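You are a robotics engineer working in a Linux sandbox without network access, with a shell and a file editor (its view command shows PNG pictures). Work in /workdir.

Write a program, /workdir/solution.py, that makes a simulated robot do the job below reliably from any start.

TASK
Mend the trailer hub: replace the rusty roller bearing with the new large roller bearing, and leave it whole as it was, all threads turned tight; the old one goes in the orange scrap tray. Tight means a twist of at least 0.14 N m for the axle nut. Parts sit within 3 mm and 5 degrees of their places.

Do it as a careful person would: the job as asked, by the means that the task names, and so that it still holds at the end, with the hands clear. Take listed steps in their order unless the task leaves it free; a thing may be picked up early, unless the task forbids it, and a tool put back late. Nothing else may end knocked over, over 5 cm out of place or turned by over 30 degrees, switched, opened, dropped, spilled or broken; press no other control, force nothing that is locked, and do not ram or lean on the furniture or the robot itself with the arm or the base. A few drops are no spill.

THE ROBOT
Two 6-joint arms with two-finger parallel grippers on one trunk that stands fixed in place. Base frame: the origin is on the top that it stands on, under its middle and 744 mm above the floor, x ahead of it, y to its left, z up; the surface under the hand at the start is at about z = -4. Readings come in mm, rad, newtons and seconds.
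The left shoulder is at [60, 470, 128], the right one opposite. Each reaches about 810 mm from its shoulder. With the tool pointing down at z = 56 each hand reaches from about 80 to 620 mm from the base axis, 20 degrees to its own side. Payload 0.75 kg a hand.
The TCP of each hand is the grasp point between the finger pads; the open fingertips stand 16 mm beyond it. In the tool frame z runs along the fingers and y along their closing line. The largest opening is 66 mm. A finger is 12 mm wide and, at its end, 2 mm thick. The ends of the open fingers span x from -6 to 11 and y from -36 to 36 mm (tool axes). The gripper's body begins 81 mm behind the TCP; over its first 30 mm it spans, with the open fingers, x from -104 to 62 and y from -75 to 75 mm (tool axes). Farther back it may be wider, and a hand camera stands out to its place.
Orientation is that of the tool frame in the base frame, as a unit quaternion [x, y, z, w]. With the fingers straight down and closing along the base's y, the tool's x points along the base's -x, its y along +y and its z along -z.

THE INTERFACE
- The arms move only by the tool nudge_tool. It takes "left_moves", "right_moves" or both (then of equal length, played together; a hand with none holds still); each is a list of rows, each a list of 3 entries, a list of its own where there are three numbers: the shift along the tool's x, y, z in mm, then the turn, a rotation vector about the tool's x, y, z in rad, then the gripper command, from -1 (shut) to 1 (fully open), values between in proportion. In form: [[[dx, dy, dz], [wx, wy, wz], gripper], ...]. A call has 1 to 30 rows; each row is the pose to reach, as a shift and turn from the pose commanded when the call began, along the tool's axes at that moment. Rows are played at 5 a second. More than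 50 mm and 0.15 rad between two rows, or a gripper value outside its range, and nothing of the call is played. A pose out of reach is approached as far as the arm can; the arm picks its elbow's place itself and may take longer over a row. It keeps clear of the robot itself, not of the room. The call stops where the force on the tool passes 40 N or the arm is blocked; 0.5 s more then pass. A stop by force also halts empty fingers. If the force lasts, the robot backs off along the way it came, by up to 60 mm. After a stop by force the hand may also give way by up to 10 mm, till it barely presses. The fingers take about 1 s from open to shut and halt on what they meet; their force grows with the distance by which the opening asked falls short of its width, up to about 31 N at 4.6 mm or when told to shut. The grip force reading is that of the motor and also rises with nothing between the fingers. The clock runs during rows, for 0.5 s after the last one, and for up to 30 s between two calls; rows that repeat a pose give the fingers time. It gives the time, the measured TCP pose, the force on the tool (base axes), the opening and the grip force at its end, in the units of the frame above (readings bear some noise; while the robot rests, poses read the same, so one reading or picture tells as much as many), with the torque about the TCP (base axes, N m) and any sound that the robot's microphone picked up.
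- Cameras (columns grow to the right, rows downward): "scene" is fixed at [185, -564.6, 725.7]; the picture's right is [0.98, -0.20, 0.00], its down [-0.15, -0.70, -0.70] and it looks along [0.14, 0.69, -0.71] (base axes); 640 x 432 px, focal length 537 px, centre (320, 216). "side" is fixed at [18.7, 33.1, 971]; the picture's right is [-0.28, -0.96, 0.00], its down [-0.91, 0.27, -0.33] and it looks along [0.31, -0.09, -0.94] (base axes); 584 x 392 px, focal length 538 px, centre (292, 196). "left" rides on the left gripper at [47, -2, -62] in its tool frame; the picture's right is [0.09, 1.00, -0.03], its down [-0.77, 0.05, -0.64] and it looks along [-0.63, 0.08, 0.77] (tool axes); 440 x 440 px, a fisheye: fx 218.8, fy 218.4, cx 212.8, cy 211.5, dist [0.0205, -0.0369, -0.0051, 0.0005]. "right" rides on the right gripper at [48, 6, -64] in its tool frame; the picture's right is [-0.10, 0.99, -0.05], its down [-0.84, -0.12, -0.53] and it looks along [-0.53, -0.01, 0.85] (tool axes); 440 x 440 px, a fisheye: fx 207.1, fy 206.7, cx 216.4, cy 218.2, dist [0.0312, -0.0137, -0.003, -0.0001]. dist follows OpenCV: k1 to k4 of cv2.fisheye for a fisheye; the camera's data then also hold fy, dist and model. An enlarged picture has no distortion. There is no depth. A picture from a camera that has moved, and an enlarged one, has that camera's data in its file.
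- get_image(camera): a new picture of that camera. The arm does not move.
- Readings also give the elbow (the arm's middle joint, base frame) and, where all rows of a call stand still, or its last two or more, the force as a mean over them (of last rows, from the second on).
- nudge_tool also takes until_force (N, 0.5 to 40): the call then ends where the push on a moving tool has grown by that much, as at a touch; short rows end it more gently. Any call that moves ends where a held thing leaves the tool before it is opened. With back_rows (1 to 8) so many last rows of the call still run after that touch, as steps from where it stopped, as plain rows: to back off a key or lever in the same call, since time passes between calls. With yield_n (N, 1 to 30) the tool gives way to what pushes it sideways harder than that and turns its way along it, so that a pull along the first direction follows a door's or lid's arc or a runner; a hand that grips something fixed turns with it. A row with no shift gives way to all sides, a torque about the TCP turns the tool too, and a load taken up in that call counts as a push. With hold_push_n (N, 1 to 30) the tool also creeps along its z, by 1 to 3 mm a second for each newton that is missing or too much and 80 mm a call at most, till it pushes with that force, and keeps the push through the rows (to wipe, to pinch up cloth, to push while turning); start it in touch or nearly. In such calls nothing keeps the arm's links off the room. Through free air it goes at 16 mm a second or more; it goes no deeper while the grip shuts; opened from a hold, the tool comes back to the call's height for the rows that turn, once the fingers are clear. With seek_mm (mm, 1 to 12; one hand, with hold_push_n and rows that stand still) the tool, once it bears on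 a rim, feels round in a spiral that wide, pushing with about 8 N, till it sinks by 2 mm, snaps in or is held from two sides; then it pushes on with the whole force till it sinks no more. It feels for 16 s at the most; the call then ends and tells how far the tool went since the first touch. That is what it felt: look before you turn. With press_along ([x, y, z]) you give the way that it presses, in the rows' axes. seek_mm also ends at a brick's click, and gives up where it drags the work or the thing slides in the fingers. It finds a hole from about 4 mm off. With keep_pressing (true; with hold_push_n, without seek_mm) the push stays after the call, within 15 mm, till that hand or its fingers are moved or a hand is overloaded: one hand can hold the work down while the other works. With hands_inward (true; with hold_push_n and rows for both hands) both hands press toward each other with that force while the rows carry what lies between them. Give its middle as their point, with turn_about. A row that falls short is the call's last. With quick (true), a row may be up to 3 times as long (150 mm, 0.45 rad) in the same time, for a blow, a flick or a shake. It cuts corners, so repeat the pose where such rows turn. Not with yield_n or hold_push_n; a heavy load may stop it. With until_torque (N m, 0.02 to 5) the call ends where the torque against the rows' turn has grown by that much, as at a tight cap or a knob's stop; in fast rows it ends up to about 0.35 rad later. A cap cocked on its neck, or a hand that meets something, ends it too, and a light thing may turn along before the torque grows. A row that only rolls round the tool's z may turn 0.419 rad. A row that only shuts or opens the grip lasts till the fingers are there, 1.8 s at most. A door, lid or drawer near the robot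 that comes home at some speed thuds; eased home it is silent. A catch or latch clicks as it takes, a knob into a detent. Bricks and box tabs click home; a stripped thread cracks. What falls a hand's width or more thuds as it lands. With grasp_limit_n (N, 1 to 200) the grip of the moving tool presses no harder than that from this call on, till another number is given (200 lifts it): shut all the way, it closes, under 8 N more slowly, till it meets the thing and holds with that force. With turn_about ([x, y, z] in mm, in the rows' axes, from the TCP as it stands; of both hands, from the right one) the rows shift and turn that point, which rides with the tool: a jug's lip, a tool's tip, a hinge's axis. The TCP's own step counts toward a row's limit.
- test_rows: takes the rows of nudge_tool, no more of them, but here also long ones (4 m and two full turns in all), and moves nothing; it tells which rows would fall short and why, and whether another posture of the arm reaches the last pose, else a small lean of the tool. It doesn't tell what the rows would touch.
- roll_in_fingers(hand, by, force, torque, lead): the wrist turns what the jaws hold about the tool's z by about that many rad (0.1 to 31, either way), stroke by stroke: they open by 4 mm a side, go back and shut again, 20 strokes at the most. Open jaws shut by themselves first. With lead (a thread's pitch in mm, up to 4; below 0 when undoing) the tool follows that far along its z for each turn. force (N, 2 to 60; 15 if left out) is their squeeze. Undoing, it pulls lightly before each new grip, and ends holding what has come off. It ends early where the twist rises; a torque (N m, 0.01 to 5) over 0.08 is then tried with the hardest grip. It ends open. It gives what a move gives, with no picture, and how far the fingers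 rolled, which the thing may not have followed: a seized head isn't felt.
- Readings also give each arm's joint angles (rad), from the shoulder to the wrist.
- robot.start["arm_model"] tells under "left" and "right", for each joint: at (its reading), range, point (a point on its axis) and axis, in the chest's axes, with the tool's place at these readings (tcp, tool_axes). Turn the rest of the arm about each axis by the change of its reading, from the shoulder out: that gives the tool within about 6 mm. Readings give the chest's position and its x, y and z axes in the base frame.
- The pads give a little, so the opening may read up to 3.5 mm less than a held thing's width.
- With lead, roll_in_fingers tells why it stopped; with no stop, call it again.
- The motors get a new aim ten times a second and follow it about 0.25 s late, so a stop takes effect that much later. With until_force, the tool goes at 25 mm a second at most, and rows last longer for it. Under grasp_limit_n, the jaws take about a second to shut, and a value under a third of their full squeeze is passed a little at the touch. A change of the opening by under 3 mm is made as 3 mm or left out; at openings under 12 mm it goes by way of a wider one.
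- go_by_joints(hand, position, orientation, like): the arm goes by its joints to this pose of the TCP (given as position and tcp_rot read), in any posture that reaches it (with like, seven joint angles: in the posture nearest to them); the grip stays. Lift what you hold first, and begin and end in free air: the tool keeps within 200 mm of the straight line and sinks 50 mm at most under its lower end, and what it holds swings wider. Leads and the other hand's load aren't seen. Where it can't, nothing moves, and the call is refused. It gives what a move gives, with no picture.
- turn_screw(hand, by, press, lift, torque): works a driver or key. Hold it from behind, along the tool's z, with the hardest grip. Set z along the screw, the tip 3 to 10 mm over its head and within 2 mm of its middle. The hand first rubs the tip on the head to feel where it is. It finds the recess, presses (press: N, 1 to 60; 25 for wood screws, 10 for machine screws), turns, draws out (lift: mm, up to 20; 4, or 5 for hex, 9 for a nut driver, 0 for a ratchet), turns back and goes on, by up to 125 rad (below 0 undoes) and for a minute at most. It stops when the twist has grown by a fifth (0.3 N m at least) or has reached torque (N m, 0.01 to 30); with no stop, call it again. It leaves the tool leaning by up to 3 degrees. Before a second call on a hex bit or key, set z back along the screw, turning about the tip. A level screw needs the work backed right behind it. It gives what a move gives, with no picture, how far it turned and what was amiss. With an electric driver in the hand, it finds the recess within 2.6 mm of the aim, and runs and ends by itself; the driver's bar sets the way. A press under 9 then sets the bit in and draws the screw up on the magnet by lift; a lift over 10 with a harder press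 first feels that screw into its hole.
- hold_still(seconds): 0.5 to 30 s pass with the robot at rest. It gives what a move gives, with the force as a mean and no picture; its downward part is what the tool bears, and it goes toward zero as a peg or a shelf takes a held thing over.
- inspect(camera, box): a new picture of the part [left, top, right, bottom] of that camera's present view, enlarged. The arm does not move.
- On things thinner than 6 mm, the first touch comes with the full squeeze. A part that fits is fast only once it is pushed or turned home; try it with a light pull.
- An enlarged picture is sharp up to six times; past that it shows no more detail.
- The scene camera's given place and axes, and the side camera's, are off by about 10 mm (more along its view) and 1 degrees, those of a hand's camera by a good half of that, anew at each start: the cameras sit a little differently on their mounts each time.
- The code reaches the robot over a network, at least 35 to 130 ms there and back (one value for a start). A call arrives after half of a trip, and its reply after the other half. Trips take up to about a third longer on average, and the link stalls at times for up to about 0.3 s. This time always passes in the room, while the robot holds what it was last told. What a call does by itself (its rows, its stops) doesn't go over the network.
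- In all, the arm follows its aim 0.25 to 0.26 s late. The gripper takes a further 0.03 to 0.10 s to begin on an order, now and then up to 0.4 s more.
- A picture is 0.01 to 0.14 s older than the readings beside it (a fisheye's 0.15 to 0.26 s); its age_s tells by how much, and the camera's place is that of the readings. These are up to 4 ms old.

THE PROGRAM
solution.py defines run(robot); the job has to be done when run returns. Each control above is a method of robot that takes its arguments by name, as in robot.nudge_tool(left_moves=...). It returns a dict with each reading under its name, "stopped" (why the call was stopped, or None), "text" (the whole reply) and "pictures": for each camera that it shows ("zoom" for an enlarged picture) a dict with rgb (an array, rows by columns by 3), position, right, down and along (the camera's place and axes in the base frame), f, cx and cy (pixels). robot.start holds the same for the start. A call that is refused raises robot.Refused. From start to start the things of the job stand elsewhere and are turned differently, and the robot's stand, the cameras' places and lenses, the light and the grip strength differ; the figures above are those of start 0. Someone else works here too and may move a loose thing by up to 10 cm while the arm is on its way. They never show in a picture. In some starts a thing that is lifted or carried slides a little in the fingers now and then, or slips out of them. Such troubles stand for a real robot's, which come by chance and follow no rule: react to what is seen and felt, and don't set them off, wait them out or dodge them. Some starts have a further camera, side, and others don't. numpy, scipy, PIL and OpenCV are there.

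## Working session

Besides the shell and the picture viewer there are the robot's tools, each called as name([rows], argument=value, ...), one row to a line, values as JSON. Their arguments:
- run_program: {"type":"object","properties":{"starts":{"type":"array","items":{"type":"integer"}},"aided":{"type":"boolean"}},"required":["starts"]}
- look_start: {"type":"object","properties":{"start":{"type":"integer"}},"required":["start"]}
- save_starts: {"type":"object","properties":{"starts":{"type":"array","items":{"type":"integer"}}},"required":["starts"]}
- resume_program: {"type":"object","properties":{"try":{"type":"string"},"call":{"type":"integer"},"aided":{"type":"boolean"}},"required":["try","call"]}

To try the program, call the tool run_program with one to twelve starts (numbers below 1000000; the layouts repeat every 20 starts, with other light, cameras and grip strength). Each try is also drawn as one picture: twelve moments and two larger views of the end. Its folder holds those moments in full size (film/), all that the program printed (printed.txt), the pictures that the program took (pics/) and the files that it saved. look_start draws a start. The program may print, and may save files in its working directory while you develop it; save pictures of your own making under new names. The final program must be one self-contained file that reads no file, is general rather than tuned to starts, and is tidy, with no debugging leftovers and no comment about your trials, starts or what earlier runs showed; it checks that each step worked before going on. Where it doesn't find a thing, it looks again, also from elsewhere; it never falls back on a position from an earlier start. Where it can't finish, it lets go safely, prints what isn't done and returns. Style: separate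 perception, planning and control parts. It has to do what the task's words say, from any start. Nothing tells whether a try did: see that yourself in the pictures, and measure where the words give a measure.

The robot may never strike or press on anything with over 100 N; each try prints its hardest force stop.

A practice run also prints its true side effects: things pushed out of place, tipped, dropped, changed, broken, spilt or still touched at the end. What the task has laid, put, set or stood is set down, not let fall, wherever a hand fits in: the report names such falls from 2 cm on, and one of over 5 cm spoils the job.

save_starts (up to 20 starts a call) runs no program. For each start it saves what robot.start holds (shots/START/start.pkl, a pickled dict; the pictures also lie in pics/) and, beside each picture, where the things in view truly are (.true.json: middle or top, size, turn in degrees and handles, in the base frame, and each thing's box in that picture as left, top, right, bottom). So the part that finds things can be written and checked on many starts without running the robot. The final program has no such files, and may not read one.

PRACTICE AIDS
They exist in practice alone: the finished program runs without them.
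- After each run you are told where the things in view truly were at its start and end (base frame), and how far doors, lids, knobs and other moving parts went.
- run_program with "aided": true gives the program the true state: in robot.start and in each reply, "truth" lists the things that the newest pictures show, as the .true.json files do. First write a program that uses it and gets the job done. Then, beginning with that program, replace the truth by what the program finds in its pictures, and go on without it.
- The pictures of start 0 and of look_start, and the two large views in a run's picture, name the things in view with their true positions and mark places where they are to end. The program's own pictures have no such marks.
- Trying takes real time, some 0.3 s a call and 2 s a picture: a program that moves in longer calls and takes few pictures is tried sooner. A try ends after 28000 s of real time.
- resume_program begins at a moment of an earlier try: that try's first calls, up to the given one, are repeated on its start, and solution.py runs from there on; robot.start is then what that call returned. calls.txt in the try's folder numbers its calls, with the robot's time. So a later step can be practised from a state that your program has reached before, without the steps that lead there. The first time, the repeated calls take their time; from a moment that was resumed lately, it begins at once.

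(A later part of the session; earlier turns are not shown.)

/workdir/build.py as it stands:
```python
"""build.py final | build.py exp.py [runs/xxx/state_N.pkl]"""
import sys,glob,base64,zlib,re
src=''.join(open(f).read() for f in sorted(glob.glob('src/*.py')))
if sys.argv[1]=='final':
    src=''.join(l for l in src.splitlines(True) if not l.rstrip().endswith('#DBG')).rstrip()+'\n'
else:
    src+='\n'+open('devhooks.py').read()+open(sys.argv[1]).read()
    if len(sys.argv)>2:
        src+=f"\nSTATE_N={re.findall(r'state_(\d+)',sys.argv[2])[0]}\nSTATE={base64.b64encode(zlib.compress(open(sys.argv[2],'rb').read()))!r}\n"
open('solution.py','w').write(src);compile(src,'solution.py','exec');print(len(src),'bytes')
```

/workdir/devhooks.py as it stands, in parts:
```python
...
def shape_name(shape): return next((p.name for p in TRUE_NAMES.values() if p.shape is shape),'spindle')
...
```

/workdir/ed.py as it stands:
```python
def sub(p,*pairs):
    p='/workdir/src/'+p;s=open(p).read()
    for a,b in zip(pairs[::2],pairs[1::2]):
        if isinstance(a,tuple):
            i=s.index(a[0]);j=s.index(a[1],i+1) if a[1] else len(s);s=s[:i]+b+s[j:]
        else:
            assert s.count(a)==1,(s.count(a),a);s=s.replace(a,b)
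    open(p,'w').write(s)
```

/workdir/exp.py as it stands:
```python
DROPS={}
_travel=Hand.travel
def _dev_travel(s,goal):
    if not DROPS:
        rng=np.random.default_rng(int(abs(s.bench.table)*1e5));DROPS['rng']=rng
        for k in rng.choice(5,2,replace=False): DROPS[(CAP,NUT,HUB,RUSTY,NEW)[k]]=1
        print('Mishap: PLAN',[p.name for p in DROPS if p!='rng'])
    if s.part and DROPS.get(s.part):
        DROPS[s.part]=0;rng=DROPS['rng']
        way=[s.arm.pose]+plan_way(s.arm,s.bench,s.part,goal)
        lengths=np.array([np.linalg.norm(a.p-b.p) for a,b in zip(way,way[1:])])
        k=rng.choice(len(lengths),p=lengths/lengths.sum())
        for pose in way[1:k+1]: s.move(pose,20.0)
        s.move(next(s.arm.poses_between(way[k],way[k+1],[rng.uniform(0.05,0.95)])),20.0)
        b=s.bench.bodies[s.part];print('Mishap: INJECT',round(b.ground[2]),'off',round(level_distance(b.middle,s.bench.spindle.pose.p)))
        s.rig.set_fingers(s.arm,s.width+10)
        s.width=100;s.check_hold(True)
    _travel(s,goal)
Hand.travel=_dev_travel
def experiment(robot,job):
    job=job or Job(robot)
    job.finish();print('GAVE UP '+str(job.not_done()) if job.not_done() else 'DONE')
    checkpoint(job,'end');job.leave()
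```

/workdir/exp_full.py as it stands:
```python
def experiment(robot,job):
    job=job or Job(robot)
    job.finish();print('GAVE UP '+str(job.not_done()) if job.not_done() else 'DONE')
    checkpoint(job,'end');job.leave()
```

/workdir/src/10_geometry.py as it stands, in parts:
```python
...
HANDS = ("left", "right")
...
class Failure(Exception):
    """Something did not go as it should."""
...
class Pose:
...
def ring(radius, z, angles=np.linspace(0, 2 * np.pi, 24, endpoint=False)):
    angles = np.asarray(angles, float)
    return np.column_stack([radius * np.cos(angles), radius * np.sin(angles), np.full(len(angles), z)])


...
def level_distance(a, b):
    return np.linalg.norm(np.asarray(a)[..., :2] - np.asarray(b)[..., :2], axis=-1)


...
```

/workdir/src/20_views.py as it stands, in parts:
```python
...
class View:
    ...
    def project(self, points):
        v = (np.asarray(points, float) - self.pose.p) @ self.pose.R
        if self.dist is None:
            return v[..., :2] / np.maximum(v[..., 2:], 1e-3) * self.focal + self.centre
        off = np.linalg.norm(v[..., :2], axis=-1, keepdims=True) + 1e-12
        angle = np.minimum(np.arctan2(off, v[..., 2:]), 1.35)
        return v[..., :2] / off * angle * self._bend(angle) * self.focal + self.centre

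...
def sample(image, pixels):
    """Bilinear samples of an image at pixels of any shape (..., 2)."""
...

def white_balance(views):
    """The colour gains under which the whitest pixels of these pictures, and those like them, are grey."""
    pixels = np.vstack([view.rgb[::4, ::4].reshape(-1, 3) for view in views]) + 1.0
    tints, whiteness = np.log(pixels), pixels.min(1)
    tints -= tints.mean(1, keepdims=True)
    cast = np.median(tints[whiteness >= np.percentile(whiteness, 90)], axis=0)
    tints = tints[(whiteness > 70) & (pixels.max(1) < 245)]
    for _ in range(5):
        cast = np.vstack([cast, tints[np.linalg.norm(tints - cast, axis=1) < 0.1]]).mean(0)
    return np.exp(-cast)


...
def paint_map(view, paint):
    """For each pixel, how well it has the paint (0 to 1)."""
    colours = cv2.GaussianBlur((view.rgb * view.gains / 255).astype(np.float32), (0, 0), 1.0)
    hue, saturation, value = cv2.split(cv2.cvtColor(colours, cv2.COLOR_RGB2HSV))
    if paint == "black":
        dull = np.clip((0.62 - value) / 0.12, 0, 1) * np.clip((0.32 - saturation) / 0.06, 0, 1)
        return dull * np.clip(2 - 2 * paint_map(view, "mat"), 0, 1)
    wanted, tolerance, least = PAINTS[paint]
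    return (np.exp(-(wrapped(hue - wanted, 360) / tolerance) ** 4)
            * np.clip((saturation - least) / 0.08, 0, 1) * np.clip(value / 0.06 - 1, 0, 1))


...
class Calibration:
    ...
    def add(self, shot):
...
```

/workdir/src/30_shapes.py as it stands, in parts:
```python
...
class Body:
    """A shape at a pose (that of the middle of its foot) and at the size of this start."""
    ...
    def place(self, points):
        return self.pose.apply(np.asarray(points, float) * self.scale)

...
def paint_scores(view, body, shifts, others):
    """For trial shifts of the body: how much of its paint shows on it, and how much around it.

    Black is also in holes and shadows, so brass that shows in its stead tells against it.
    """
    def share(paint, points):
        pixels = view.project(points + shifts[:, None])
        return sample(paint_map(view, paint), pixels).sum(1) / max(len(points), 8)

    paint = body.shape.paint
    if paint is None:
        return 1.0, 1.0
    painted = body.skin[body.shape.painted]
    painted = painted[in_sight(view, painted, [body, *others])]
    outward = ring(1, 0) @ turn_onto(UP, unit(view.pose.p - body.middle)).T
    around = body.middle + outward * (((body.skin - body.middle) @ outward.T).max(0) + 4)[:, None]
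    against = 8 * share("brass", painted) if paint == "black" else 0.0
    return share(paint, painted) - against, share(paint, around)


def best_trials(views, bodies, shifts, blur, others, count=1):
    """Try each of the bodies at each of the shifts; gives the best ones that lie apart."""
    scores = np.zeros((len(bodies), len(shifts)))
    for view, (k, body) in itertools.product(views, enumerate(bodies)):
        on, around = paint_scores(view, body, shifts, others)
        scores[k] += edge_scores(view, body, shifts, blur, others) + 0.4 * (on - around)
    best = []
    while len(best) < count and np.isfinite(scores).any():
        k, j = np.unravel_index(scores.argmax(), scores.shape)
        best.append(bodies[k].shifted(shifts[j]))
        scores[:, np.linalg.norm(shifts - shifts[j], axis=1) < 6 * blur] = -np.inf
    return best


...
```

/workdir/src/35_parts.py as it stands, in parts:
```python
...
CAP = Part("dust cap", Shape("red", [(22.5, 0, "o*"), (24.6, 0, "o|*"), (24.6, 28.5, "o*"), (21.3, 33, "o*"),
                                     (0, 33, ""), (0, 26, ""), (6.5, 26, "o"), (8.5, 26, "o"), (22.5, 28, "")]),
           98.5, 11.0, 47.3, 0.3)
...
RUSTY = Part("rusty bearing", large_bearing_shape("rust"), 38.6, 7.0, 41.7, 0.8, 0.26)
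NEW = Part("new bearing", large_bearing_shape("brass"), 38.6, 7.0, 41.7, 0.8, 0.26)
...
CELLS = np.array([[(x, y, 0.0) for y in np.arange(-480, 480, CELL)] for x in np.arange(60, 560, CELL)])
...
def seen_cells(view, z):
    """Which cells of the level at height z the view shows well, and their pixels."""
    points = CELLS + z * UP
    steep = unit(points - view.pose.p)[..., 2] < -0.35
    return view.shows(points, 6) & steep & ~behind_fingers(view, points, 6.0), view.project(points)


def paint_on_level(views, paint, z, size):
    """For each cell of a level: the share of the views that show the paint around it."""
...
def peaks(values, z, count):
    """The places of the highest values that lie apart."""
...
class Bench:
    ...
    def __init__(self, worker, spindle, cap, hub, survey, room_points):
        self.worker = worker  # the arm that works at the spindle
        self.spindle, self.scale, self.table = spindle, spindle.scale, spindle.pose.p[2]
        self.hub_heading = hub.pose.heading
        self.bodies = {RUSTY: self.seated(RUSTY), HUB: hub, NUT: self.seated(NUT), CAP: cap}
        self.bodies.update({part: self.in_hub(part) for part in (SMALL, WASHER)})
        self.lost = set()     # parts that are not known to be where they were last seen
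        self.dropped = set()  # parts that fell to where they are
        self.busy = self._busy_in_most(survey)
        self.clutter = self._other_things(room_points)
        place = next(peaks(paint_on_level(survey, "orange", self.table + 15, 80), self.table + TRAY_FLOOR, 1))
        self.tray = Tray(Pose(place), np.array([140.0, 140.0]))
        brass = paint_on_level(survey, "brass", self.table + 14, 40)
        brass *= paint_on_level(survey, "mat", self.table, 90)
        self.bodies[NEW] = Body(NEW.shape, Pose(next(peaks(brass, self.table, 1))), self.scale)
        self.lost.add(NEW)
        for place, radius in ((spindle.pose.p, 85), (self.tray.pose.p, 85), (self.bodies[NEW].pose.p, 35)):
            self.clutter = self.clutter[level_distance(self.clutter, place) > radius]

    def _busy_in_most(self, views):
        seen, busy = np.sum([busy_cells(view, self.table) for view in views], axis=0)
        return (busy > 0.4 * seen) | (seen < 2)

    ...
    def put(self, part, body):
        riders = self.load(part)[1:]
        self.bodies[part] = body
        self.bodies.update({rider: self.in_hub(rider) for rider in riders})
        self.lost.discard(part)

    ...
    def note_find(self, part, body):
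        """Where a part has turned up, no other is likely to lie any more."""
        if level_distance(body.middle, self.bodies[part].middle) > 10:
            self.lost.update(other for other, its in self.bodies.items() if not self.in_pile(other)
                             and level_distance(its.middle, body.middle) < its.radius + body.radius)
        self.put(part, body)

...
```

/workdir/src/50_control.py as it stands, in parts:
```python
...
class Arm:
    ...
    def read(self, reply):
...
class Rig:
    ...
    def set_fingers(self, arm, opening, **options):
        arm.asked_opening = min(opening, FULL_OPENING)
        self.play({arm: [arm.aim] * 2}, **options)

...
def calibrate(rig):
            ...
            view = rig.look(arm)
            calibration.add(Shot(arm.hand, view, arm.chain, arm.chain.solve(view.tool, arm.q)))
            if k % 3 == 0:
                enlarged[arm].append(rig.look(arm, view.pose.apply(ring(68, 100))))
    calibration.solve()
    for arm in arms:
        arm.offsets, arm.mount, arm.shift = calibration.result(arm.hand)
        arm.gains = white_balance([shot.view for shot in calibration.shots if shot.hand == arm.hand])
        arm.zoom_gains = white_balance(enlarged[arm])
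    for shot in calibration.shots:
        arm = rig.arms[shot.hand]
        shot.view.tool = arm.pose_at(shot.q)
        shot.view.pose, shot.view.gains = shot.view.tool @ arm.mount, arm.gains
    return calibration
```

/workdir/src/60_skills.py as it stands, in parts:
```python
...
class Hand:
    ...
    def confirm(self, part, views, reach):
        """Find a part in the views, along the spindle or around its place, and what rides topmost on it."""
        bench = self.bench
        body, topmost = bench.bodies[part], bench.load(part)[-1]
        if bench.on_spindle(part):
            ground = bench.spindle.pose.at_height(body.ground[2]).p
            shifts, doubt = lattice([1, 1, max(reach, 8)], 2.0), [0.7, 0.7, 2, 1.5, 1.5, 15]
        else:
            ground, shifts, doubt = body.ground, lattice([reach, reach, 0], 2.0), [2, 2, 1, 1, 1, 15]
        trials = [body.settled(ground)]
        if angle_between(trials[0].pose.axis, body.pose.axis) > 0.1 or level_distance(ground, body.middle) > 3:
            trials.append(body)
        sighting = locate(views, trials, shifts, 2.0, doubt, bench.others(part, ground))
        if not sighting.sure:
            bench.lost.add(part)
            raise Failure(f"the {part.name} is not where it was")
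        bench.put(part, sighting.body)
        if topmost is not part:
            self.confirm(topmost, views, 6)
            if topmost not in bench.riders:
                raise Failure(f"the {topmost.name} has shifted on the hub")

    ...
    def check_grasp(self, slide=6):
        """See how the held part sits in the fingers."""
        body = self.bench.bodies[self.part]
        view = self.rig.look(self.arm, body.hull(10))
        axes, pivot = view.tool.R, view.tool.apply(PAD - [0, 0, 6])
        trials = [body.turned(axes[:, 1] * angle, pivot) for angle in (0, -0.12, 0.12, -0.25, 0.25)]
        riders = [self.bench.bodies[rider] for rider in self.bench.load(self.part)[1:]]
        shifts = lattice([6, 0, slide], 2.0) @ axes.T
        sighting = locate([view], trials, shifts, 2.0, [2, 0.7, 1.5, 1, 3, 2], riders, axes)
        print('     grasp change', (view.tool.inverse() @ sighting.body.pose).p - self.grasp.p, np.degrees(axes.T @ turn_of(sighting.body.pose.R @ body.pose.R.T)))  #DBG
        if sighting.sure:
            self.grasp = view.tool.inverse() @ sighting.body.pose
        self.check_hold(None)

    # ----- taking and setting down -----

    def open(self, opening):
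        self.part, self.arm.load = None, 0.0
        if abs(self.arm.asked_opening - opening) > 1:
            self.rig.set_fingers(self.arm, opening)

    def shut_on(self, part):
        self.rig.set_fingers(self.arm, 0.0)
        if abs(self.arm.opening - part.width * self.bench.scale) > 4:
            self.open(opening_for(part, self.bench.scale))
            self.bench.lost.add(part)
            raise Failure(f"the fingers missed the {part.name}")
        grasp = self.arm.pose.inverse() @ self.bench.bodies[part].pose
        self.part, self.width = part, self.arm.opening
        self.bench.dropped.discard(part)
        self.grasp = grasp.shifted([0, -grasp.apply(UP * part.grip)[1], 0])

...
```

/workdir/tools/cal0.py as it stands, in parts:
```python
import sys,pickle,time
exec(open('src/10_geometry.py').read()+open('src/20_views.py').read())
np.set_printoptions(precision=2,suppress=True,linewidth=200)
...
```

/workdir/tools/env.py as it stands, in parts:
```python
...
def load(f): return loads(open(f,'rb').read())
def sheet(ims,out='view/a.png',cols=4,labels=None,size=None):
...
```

View /workdir/view/a.png

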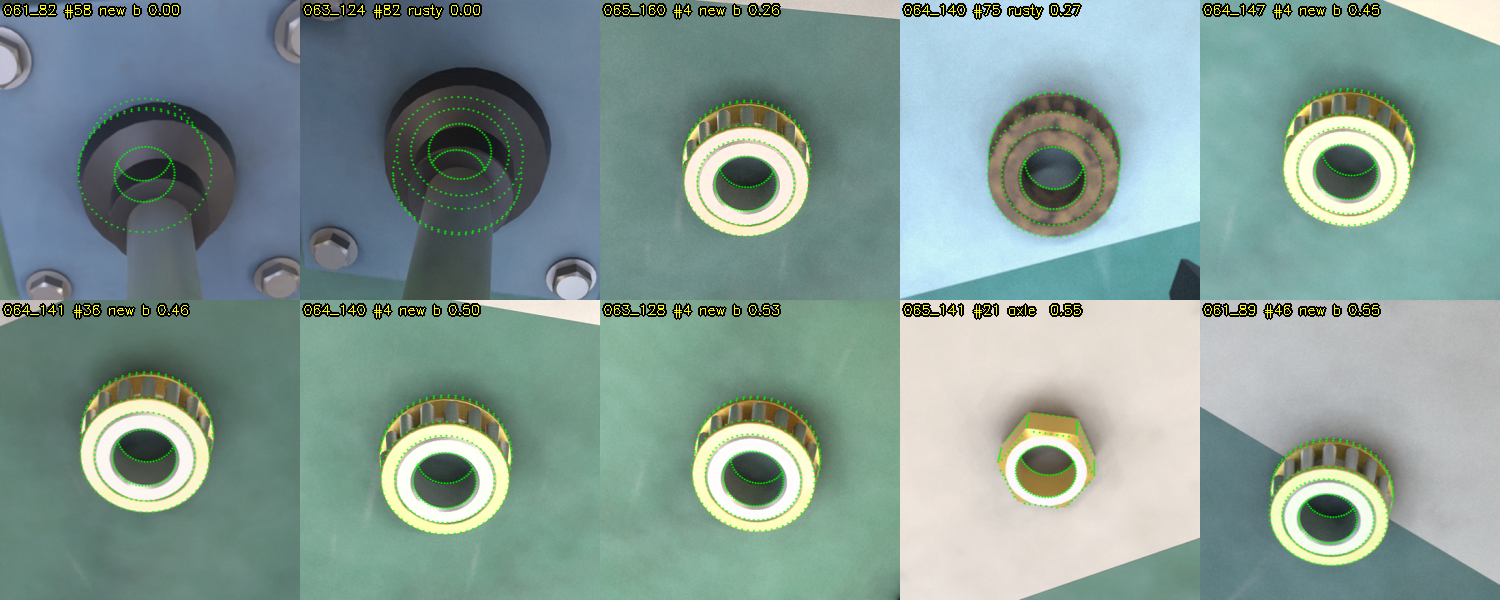

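```bash
cd /workdir && cat > /tmp/g.py <<'E'
exec(open('tools/env.py').read())
for R in sorted(glob.glob('runs/06[45]*')):
    V=load(R+'/views.pkl');F=load(R+'/fits.pkl')
    ks,(b,),s=F[4]
    print(R[5:],[(np.median(sample(V[k].rgb,V[k].project(b.place(ring(17.6,16)))),axis=0),np.median(sample(V[k].rgb,V[k].project(b.place(ring(12.6,16)))),axis=0)) for k in ks])
E
python3 /tmp/g.py | sed 's/array//g'
```

```text
064_start140 [(([255. , 255. , 198.5]), ([255. , 254. , 254.5])), (([205. , 174.5, 104. ]), ([199. , 191.5, 203.5]))]
064_start141 [(([253., 254., 182.]), ([252., 254., 242.])), (([191., 173.,  97.]), ([179.5, 189. , 190.5]))]
064_start142 [(([255., 255., 255.]), ([254., 254., 254.])), (([242.5, 225.5, 146. ]), ([220., 238., 255.]))]
064_start143 [(([208., 216., 142.]), ([210., 225., 222.])), (([152. , 142. ,  72.5]), ([138. , 150. , 155.5]))]
064_start144 [(([246. , 249.5, 151.5]), ([248. , 254.5, 255. ])), (([237.5, 234.5, 140. ]), ([244.5, 255. , 255. ]))]
064_start145 [(([249. , 236.5, 154. ]), ([249.5, 247. , 254. ])), (([162.5, 140.5,  70. ]), ([147. , 147.5, 165. ]))]
064_start146 [(([224. , 237.5, 147.5]), ([218.5, 249.5, 255. ])), (([185., 190., 109.]), ([178. , 205.5, 231. ]))]
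064_start147 [(([255. , 254.5, 248. ]), ([255., 254., 254.])), (([200. , 185.5, 103. ]), ([183., 191., 224.]))]
065_start140 [(([253. , 240. , 190.5]), ([254. , 241. , 241.5])), (([189. , 161.5,  97. ]), ([182.5, 173.5, 185.5]))]
065_start141 [(([245. , 247.5, 172.5]), ([245.5, 248. , 235. ])), (([201.5, 183. , 102.5]), ([191.5, 201. , 202. ]))]
065_start144 [(([233. , 234.5, 144.5]), ([233., 251., 254.])), (([221.5, 221.5, 131.5]), ([228.5, 248.5, 252. ]))]
065_start148 [(([255., 255., 164.]), ([255., 255., 254.])), (([183.5, 161.5,  74. ]), ([170. , 170.5, 176. ]))]
065_start149 [(([255. , 255. , 187.5]), ([255., 255., 255.])), (([193. , 168. ,  93.5]), ([173. , 181.5, 194. ]))]
065_start160 [(([251. , 249.5, 238.5]), ([251., 249., 247.])), (([205.5, 212. , 131. ]), ([209., 235., 245.]))]
065_start161 [(([240. , 231. , 144.5]), ([239., 247., 240.])), (([185.5, 166. ,  87. ]), ([169.5, 181.5, 196.5]))]
065_start162 [(([255. , 255. , 192.5]), ([255., 255., 255.])), (([203., 197., 117.]), ([197. , 216.5, 225.5]))]
```

```bash
cd /workdir && cat > /tmp/p3.py <<'E'
exec(open('tools/env.py').read())
np.set_printoptions(precision=2)
out=collections.defaultdict(list)
for R in sorted(glob.glob('runs/06[345]*')):
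    V=load(R+'/views.pkl');F=load(R+'/fits.pkl')
    base=1 if '065_' in R else np.array([0.972,0.996,1.032])
    for ks,bs,s in F:
        b=bs[0]
        if len(bs)==1 and s>0.8 and b.shape in(NEW.shape,RUSTY.shape):
            v=V[ks[0]]
            if v.dist is not None: continue
            g=v.gains.copy();v.gains=g*base*np.array([1.04,1,0.96]);paint_map.cache_clear()
            o=Body(NEW.shape if b.shape is RUSTY.shape else RUSTY.shape,b.pose,b.scale)
            out[shape_name(b.shape)].append([paint_scores(v,x,np.zeros((1,3)),[])[0][0] for x in (b,o)]);v.gains=g
for k,a in out.items():
    a=np.array(a);print(k,len(a),'own',np.percentile(a[:,0],[0,2,5,50]),'other',np.percentile(a[:,1],[50,90,98,100]))
E
python3 /tmp/p3.py
```

```text
new bearing 172 own [0.25 0.47 0.65 0.93] other [0.   0.04 0.11 0.21]
rusty bearing 166 own [0.   0.25 0.31 0.91] other [0.   0.04 0.08 0.9 ]
```

```bash
cd /workdir && cat > /tmp/e.py <<'E'
from ed import sub
sub('20_views.py',
'''    """The colour gains under which the whitest pixels of these pictures, and those like them, are grey."""''',
'''    """The colour gains under which the whitest things in these pictures have the warm tint of paper."""''',
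'    return np.exp(-cast)','    return np.exp(-cast) * [1.04, 1.0, 0.96]',
'''    colours = cv2.GaussianBlur((view.rgb * view.gains''','''    if paint == "glare":
        return (view.rgb.min(-1) > 215).astype(np.float32)
    colours = cv2.GaussianBlur((view.rgb * view.gains''')
sub('30_shapes.py',
'''    Black is also in holes and shadows, so brass that shows in its stead tells against it.
''','''    Black is also in holes and shadows, so brass that shows in its stead tells against it.
    Brass may glare white, and then what is left of its colour counts for more.
''',
('    against = 8 * share','\n\ndef best_trials'),
'''    on = share(paint, painted)
    if paint == "black":
        on -= 8 * share("brass", painted)
    elif paint == "brass":
        on *= 1 + share("glare", painted)
    return on, share(paint, around)
''')
sub('35_parts.py',
'''        self.busy = self._busy_in_most(survey)
''','''        self.elusive = set()  # parts that a glance has missed though they were in their places
        self.busy = self._busy_in_most(survey)
''',
'''            self.lost.update(other for''','''            self.elusive.discard(part)
            self.lost.update(other for''')
sub('60_skills.py',
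'''        if not sighting.sure:
            bench.lost.add(part)
            raise Failure(f"the {part.name} is not where it was")
        bench.put(part, sighting.body)
''','''        if sighting.sure:
            bench.put(part, sighting.body)
        elif part not in bench.elusive:
            bench.elusive.add(part)
            bench.lost.add(part)
            raise Failure(f"the {part.name} is not where it was")
''',
'''        self.rig.set_fingers(self.arm, 0.0)
        if abs(''','''        self.rig.set_fingers(self.arm, 0.0)
        self.bench.elusive.clear()
        if abs(''')
E
PYTHONPATH=. python3 /tmp/e.py; cat src/*.py | awk 'length>112' | grep -v DBG
cat > /tmp/s.py <<'E'
exec(open('tools/env.py').read())
np.set_printoptions(precision=2)
done=set()
for R in sorted(glob.glob('runs/06*'))[::-1]:
    s=R.split('start')[1]
    if s in done or not os.path.exists(R+'/views.pkl'): continue
    V=load(R+'/views.pkl');S=[v for v in V if v.dist is not None][:24]
    if len(S)<24 or S[0].n>10: continue
    done.add(s)
    b=load(sorted(glob.glob(R+'/state_*'))[0]).bench;out=s
    for h in HANDS:
        g=white_balance([v for v in S if v.name==h])
        for v in S:
            if v.name==h: v.gains=g
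    for m,z in (paint_on_level(S,'red',CAP.seat+12,40),0),(paint_on_level(S,'orange',b.table+15,80),0),(paint_on_level(S,'brass',b.table+14,40)*paint_on_level(S,'mat',b.table,90),0):
        p=next(peaks(m,0,1));out+=f'  {p[:2].astype(int)} {m.max():.3f}/{m[level_distance(CELLS,p)>100].max():.3f}'
    print(out)
E
python3 /tmp/s.py
```

```text
162  [325 -60] 0.767/0.095  [380 120] 0.765/0.311  [ 302 -180] 0.100/0.016
161  [375 105] 0.822/0.087  [410 310] 0.648/0.358  [ 335 -150] 0.225/0.022
160  [347  -5] 0.824/0.110  [375 252] 0.771/0.281  [ 277 -202] 0.151/0.017
149  [335  20] 0.741/0.083  [295 210] 0.795/0.383  [ 277 -150] 0.212/0.022
148  [295 -75] 0.717/0.091  [310 197] 0.774/0.165  [ 225 -212] 0.200/0.003
144  [337  20] 0.724/0.102  [385 225] 0.783/0.269  [ 407 -187] 0.144/0.053
141  [375 105] 0.841/0.075  [407 342] 0.619/0.433  [ 332 -147] 0.158/0.013
140  [347  -5] 0.851/0.105  [377 252] 0.769/0.455  [ 280 -202] 0.205/0.018
147  [327 -62] 0.826/0.095  [295 150] 0.822/0.158  [ 242 -205] 0.187/0.008
146  [367 105] 0.823/0.131  [342 315] 0.784/0.529  [ 410 -125] 0.214/0.019
145  [342 -12] 0.832/0.087  [330 227] 0.767/0.223  [ 242 -107] 0.185/0.037
143  [342 -80] 0.681/0.090  [325 175] 0.856/0.183  [ 232 -172] 0.160/0.025
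142  [325 -60] 0.765/0.101  [380 117] 0.762/0.389  [ 305 -180] 0.126/0.026
129  [335  22] 0.834/0.121  [295 207] 0.820/0.479  [ 277 -150] 0.206/0.028
128  [295 -75] 0.786/0.088  [310 197] 0.767/0.161  [ 225 -212] 0.159/0.014
126  [365 105] 0.820/0.142  [342 315] 0.773/0.621  [ 410 -125] 0.205/0.015
125  [345 -10] 0.769/0.087  [335 222] 0.764/0.443  [ 242 -107] 0.198/0.046
124  [337  25] 0.821/0.109  [387 232] 0.757/0.391  [ 405 -185] 0.104/0.071
122  [322 -60] 0.813/0.089  [377 115] 0.817/0.337  [ 302 -180] 0.113/0.032
121  [375 105] 0.820/0.089  [405 342] 0.621/0.367  [ 335 -150] 0.140/0.006
120  [347  -7] 0.820/0.184  [375 260] 0.789/0.407  [ 280 -202] 0.157/0.036
89  [335  22] 0.836/0.081  [297 210] 0.806/0.186  [ 277 -150] 0.147/0.014
86  [367 105] 0.662/0.108  [342 315] 0.779/0.320  [ 410 -125] 0.187/0.040
85  [345 -12] 0.838/0.103  [335 222] 0.791/0.385  [ 242 -107] 0.145/0.033
83  [340 -77] 0.859/0.085  [325 172] 0.840/0.309  [ 235 -175] 0.186/0.031
82  [325 -60] 0.805/0.095  [380 117] 0.726/0.316  [ 302 -180] 0.122/0.016
80  [350  -5] 0.825/0.116  [377 252] 0.776/0.489  [ 280 -202] 0.228/0.040
```

```bash
cd /workdir && cat > /tmp/s2.py <<'E'
exec(open('tools/env.py').read())
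ims=[]
for R in 'runs/063_start126','runs/065_start141','runs/063_start124':
    V=load(R+'/views.pkl');S=[v for v in V if v.dist is not None][:24]
    b=load(sorted(glob.glob(R+'/state_*'))[0]).bench
    for h in HANDS:
        g=white_balance([v for v in S if v.name==h])
        for v in S:
            if v.name==h: v.gains=g
    acc=0;n=0
    for v in S:
        seen,px=seen_cells(v,b.table+15);acc=acc+seen[...,None]*sample((v.rgb*v.gains).astype(np.float32),px);n=n+seen
    g=lambda m:np.dstack([np.clip(m*255,0,255).astype(np.uint8)]*3)
    ims+=[np.clip(acc/np.maximum(n,1)[...,None],0,255).astype(np.uint8),g(n/24),g(paint_on_level(S,'orange',b.table+15,80)),g(4*paint_on_level(S,'brass',b.table+14,40)*paint_on_level(S,'mat',b.table,90))]
sheet(ims,cols=4)
E
python3 /tmp/s2.py
```

```text
(no output)
```

View /workdir/view/a.png

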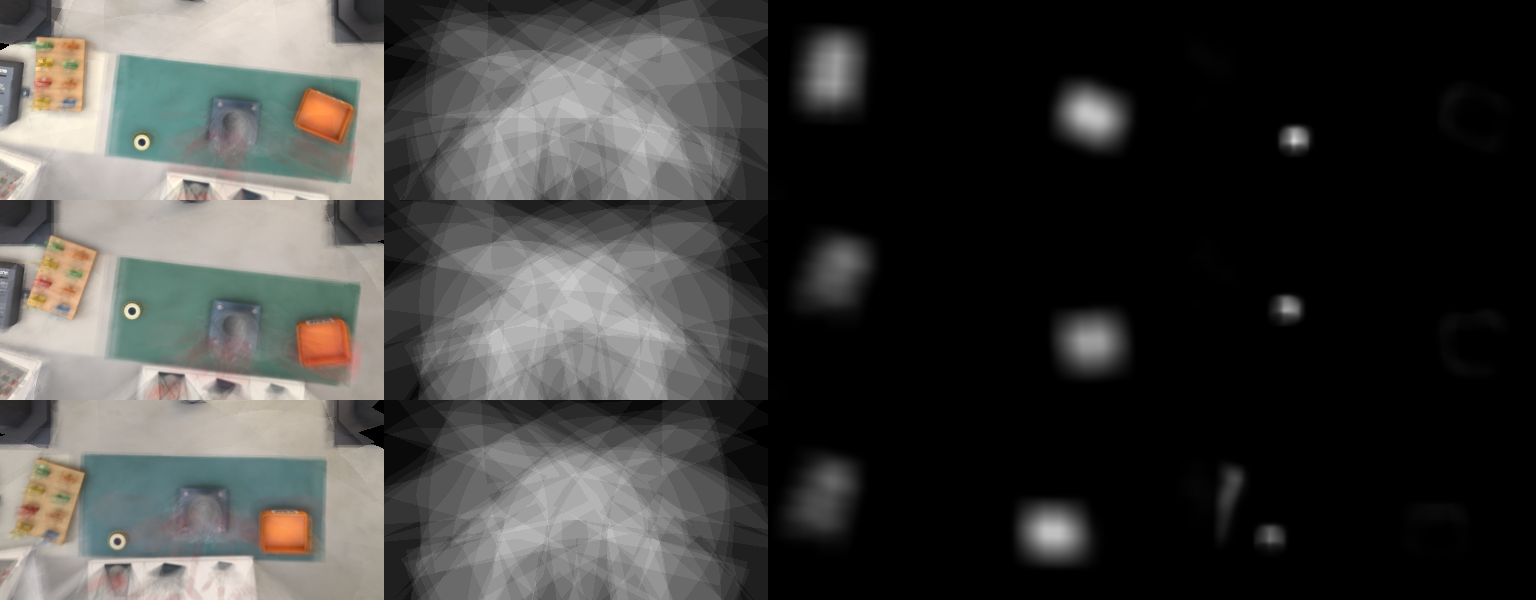

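```bash
cd /workdir && cat > /tmp/e.py <<'E'
from ed import sub
sub('20_views.py',
'''    """The colour gains under which the whitest things in these pictures have the warm tint of paper."""''',
'''    """The colour gains under which the whitest pixels of these pictures, and those like them, are grey."""''',
'    return np.exp(-cast) * [1.04, 1.0, 0.96]','    return np.exp(-cast)',
'''def white_balance(views):''','''PAPER_TINT = np.array([1.04, 1.0, 0.96])  # beside steel, white paper and paint look a little warm


def white_balance(views):''')
sub('50_control.py','white_balance(enlarged[arm])','white_balance(enlarged[arm]) * PAPER_TINT')
E
PYTHONPATH=. python3 /tmp/e.py; sed -i "s/(paint_on_level(S,'red',CAP.seat+12,40),0),/(paint_on_level(S,'orange',b.table+15,80)*(0.2+paint_on_level(S,'mat',b.table,180)),0),/" /tmp/s.py; python3 /tmp/s.py
```

```text
162  [355  95] 0.390/0.113  [380 120] 0.762/0.221  [ 300 -180] 0.056/0.010
161  [407 305] 0.358/0.075  [410 310] 0.646/0.182  [ 335 -150] 0.160/0.024
160  [362 237] 0.400/0.072  [375 252] 0.771/0.172  [ 277 -202] 0.106/0.017
149  [295 207] 0.498/0.079  [295 210] 0.794/0.172  [ 277 -150] 0.170/0.022
148  [310 187] 0.410/0.066  [310 197] 0.778/0.159  [ 225 -212] 0.159/0.002
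144  [380 215] 0.457/0.084  [387 225] 0.780/0.129  [ 405 -187] 0.093/0.060
141  [407 305] 0.341/0.076  [410 342] 0.621/0.176  [ 332 -150] 0.092/0.010
140  [365 237] 0.401/0.087  [377 252] 0.775/0.209  [ 280 -202] 0.165/0.016
147  [295 147] 0.530/0.088  [295 150] 0.823/0.131  [ 242 -205] 0.146/0.006
146  [342 302] 0.458/0.124  [342 315] 0.786/0.252  [ 410 -125] 0.155/0.017
145  [337 205] 0.462/0.085  [330 227] 0.766/0.136  [ 242 -107] 0.146/0.050
143  [315 145] 0.519/0.104  [325 172] 0.849/0.137  [ 232 -175] 0.129/0.026
142  [355  92] 0.417/0.121  [380 117] 0.764/0.203  [ 305 -180] 0.092/0.023
129  [292 205] 0.515/0.109  [297 210] 0.821/0.257  [ 277 -150] 0.167/0.031
128  [310 187] 0.418/0.063  [310 197] 0.762/0.151  [ 225 -212] 0.142/0.011
126  [342 310] 0.453/0.097  [342 317] 0.774/0.361  [ 410 -127] 0.130/0.014
125  [337 207] 0.458/0.078  [335 222] 0.764/0.235  [ 242 -107] 0.151/0.061
124  [380 215] 0.390/0.085  [387 232] 0.756/0.151  [ 257 -277] 0.082/0.053
122  [352  92] 0.437/0.129  [377 115] 0.814/0.191  [ 300 -180] 0.083/0.038
121  [407 305] 0.325/0.077  [407 342] 0.621/0.175  [ 335 -152] 0.065/0.006
120  [365 237] 0.387/0.091  [375 260] 0.786/0.220  [ 277 -202] 0.129/0.044
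89  [295 210] 0.483/0.072  [297 210] 0.804/0.113  [ 277 -150] 0.087/0.024
86  [342 305] 0.433/0.105  [342 315] 0.775/0.224  [ 410 -127] 0.126/0.048
85  [340 205] 0.467/0.095  [335 222] 0.784/0.182  [ 242 -107] 0.133/0.046
83  [315 145] 0.523/0.108  [325 172] 0.841/0.144  [ 235 -175] 0.151/0.033
82  [352  95] 0.383/0.114  [380 117] 0.725/0.192  [ 302 -180] 0.095/0.012
80  [365 235] 0.416/0.122  [377 252] 0.780/0.302  [ 280 -202] 0.191/0.055
```

```bash
cd /workdir && python3 - <<'E'
s=open('/tmp/s.py').read()
i=s.index('    for m,z in');j=s.index('\n',i)
s=s[:i]+"    for m in [(paint_on_level(S,'brass',b.table+14,40)-1.5*paint_on_level(S,'brass',b.table+14,80))*paint_on_level(S,'mat',b.table,90)]:"+s[j:]
s=s.replace('print(out)','print(out,end=" | ")')
open('/tmp/s3.py','w').write(s)
E
python3 /tmp/s3.py
```

```text
162  [ 302 -180] 0.032/0.002 | 161  [ 335 -150] 0.086/0.008 | 160  [ 277 -202] 0.058/0.004 | 149  [ 277 -150] 0.094/0.005 | 148  [ 225 -212] 0.089/0.001 | 144  [ 405 -187] 0.050/0.012 | 141  [ 332 -150] 0.044/0.004 | 140  [ 280 -202] 0.090/0.007 | 147  [ 242 -205] 0.084/0.002 | 146  [ 410 -125] 0.079/0.005 | 145  [ 242 -107] 0.082/0.007 | 143  [ 232 -175] 0.067/0.007 | 142  [ 305 -180] 0.052/0.007 | 129  [ 277 -150] 0.091/0.007 | 128  [ 225 -212] 0.080/0.003 | 126  [ 410 -127] 0.071/0.003 | 125  [ 242 -107] 0.084/0.003 | 124  [ 402 -187] 0.030/0.005 | 122  [ 300 -180] 0.046/0.010 | 121  [ 335 -152] 0.037/0.001 | 120  [ 277 -202] 0.068/0.011 | 89  [ 277 -150] 0.048/0.002 | 86  [ 410 -127] 0.069/0.008 | 85  [ 242 -107] 0.069/0.008 | 83  [ 235 -175] 0.077/0.009 | 82  [ 302 -180] 0.052/0.003 | 80  [ 280 -202] 0.105/0.010 | 
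```

```bash
cd /workdir && cat > /tmp/e.py <<'E'
from ed import sub
sub('35_parts.py',
('        brass = paint_on_level(survey, "brass"','        self.lost.add(NEW)'),
'''        brass, brass_around = (paint_on_level(survey, "brass", self.table + 14, size) for size in (40, 80))
        spots = (brass - 1.5 * brass_around) * paint_on_level(survey, "mat", self.table, 90)
        self.bodies[NEW] = Body(NEW.shape, Pose(next(peaks(spots, self.table, 1))), self.scale)
''')
E
PYTHONPATH=. python3 /tmp/e.py; cp exp_full.py exp.py; python3 build.py exp.py
```

```text
108229 bytes
```

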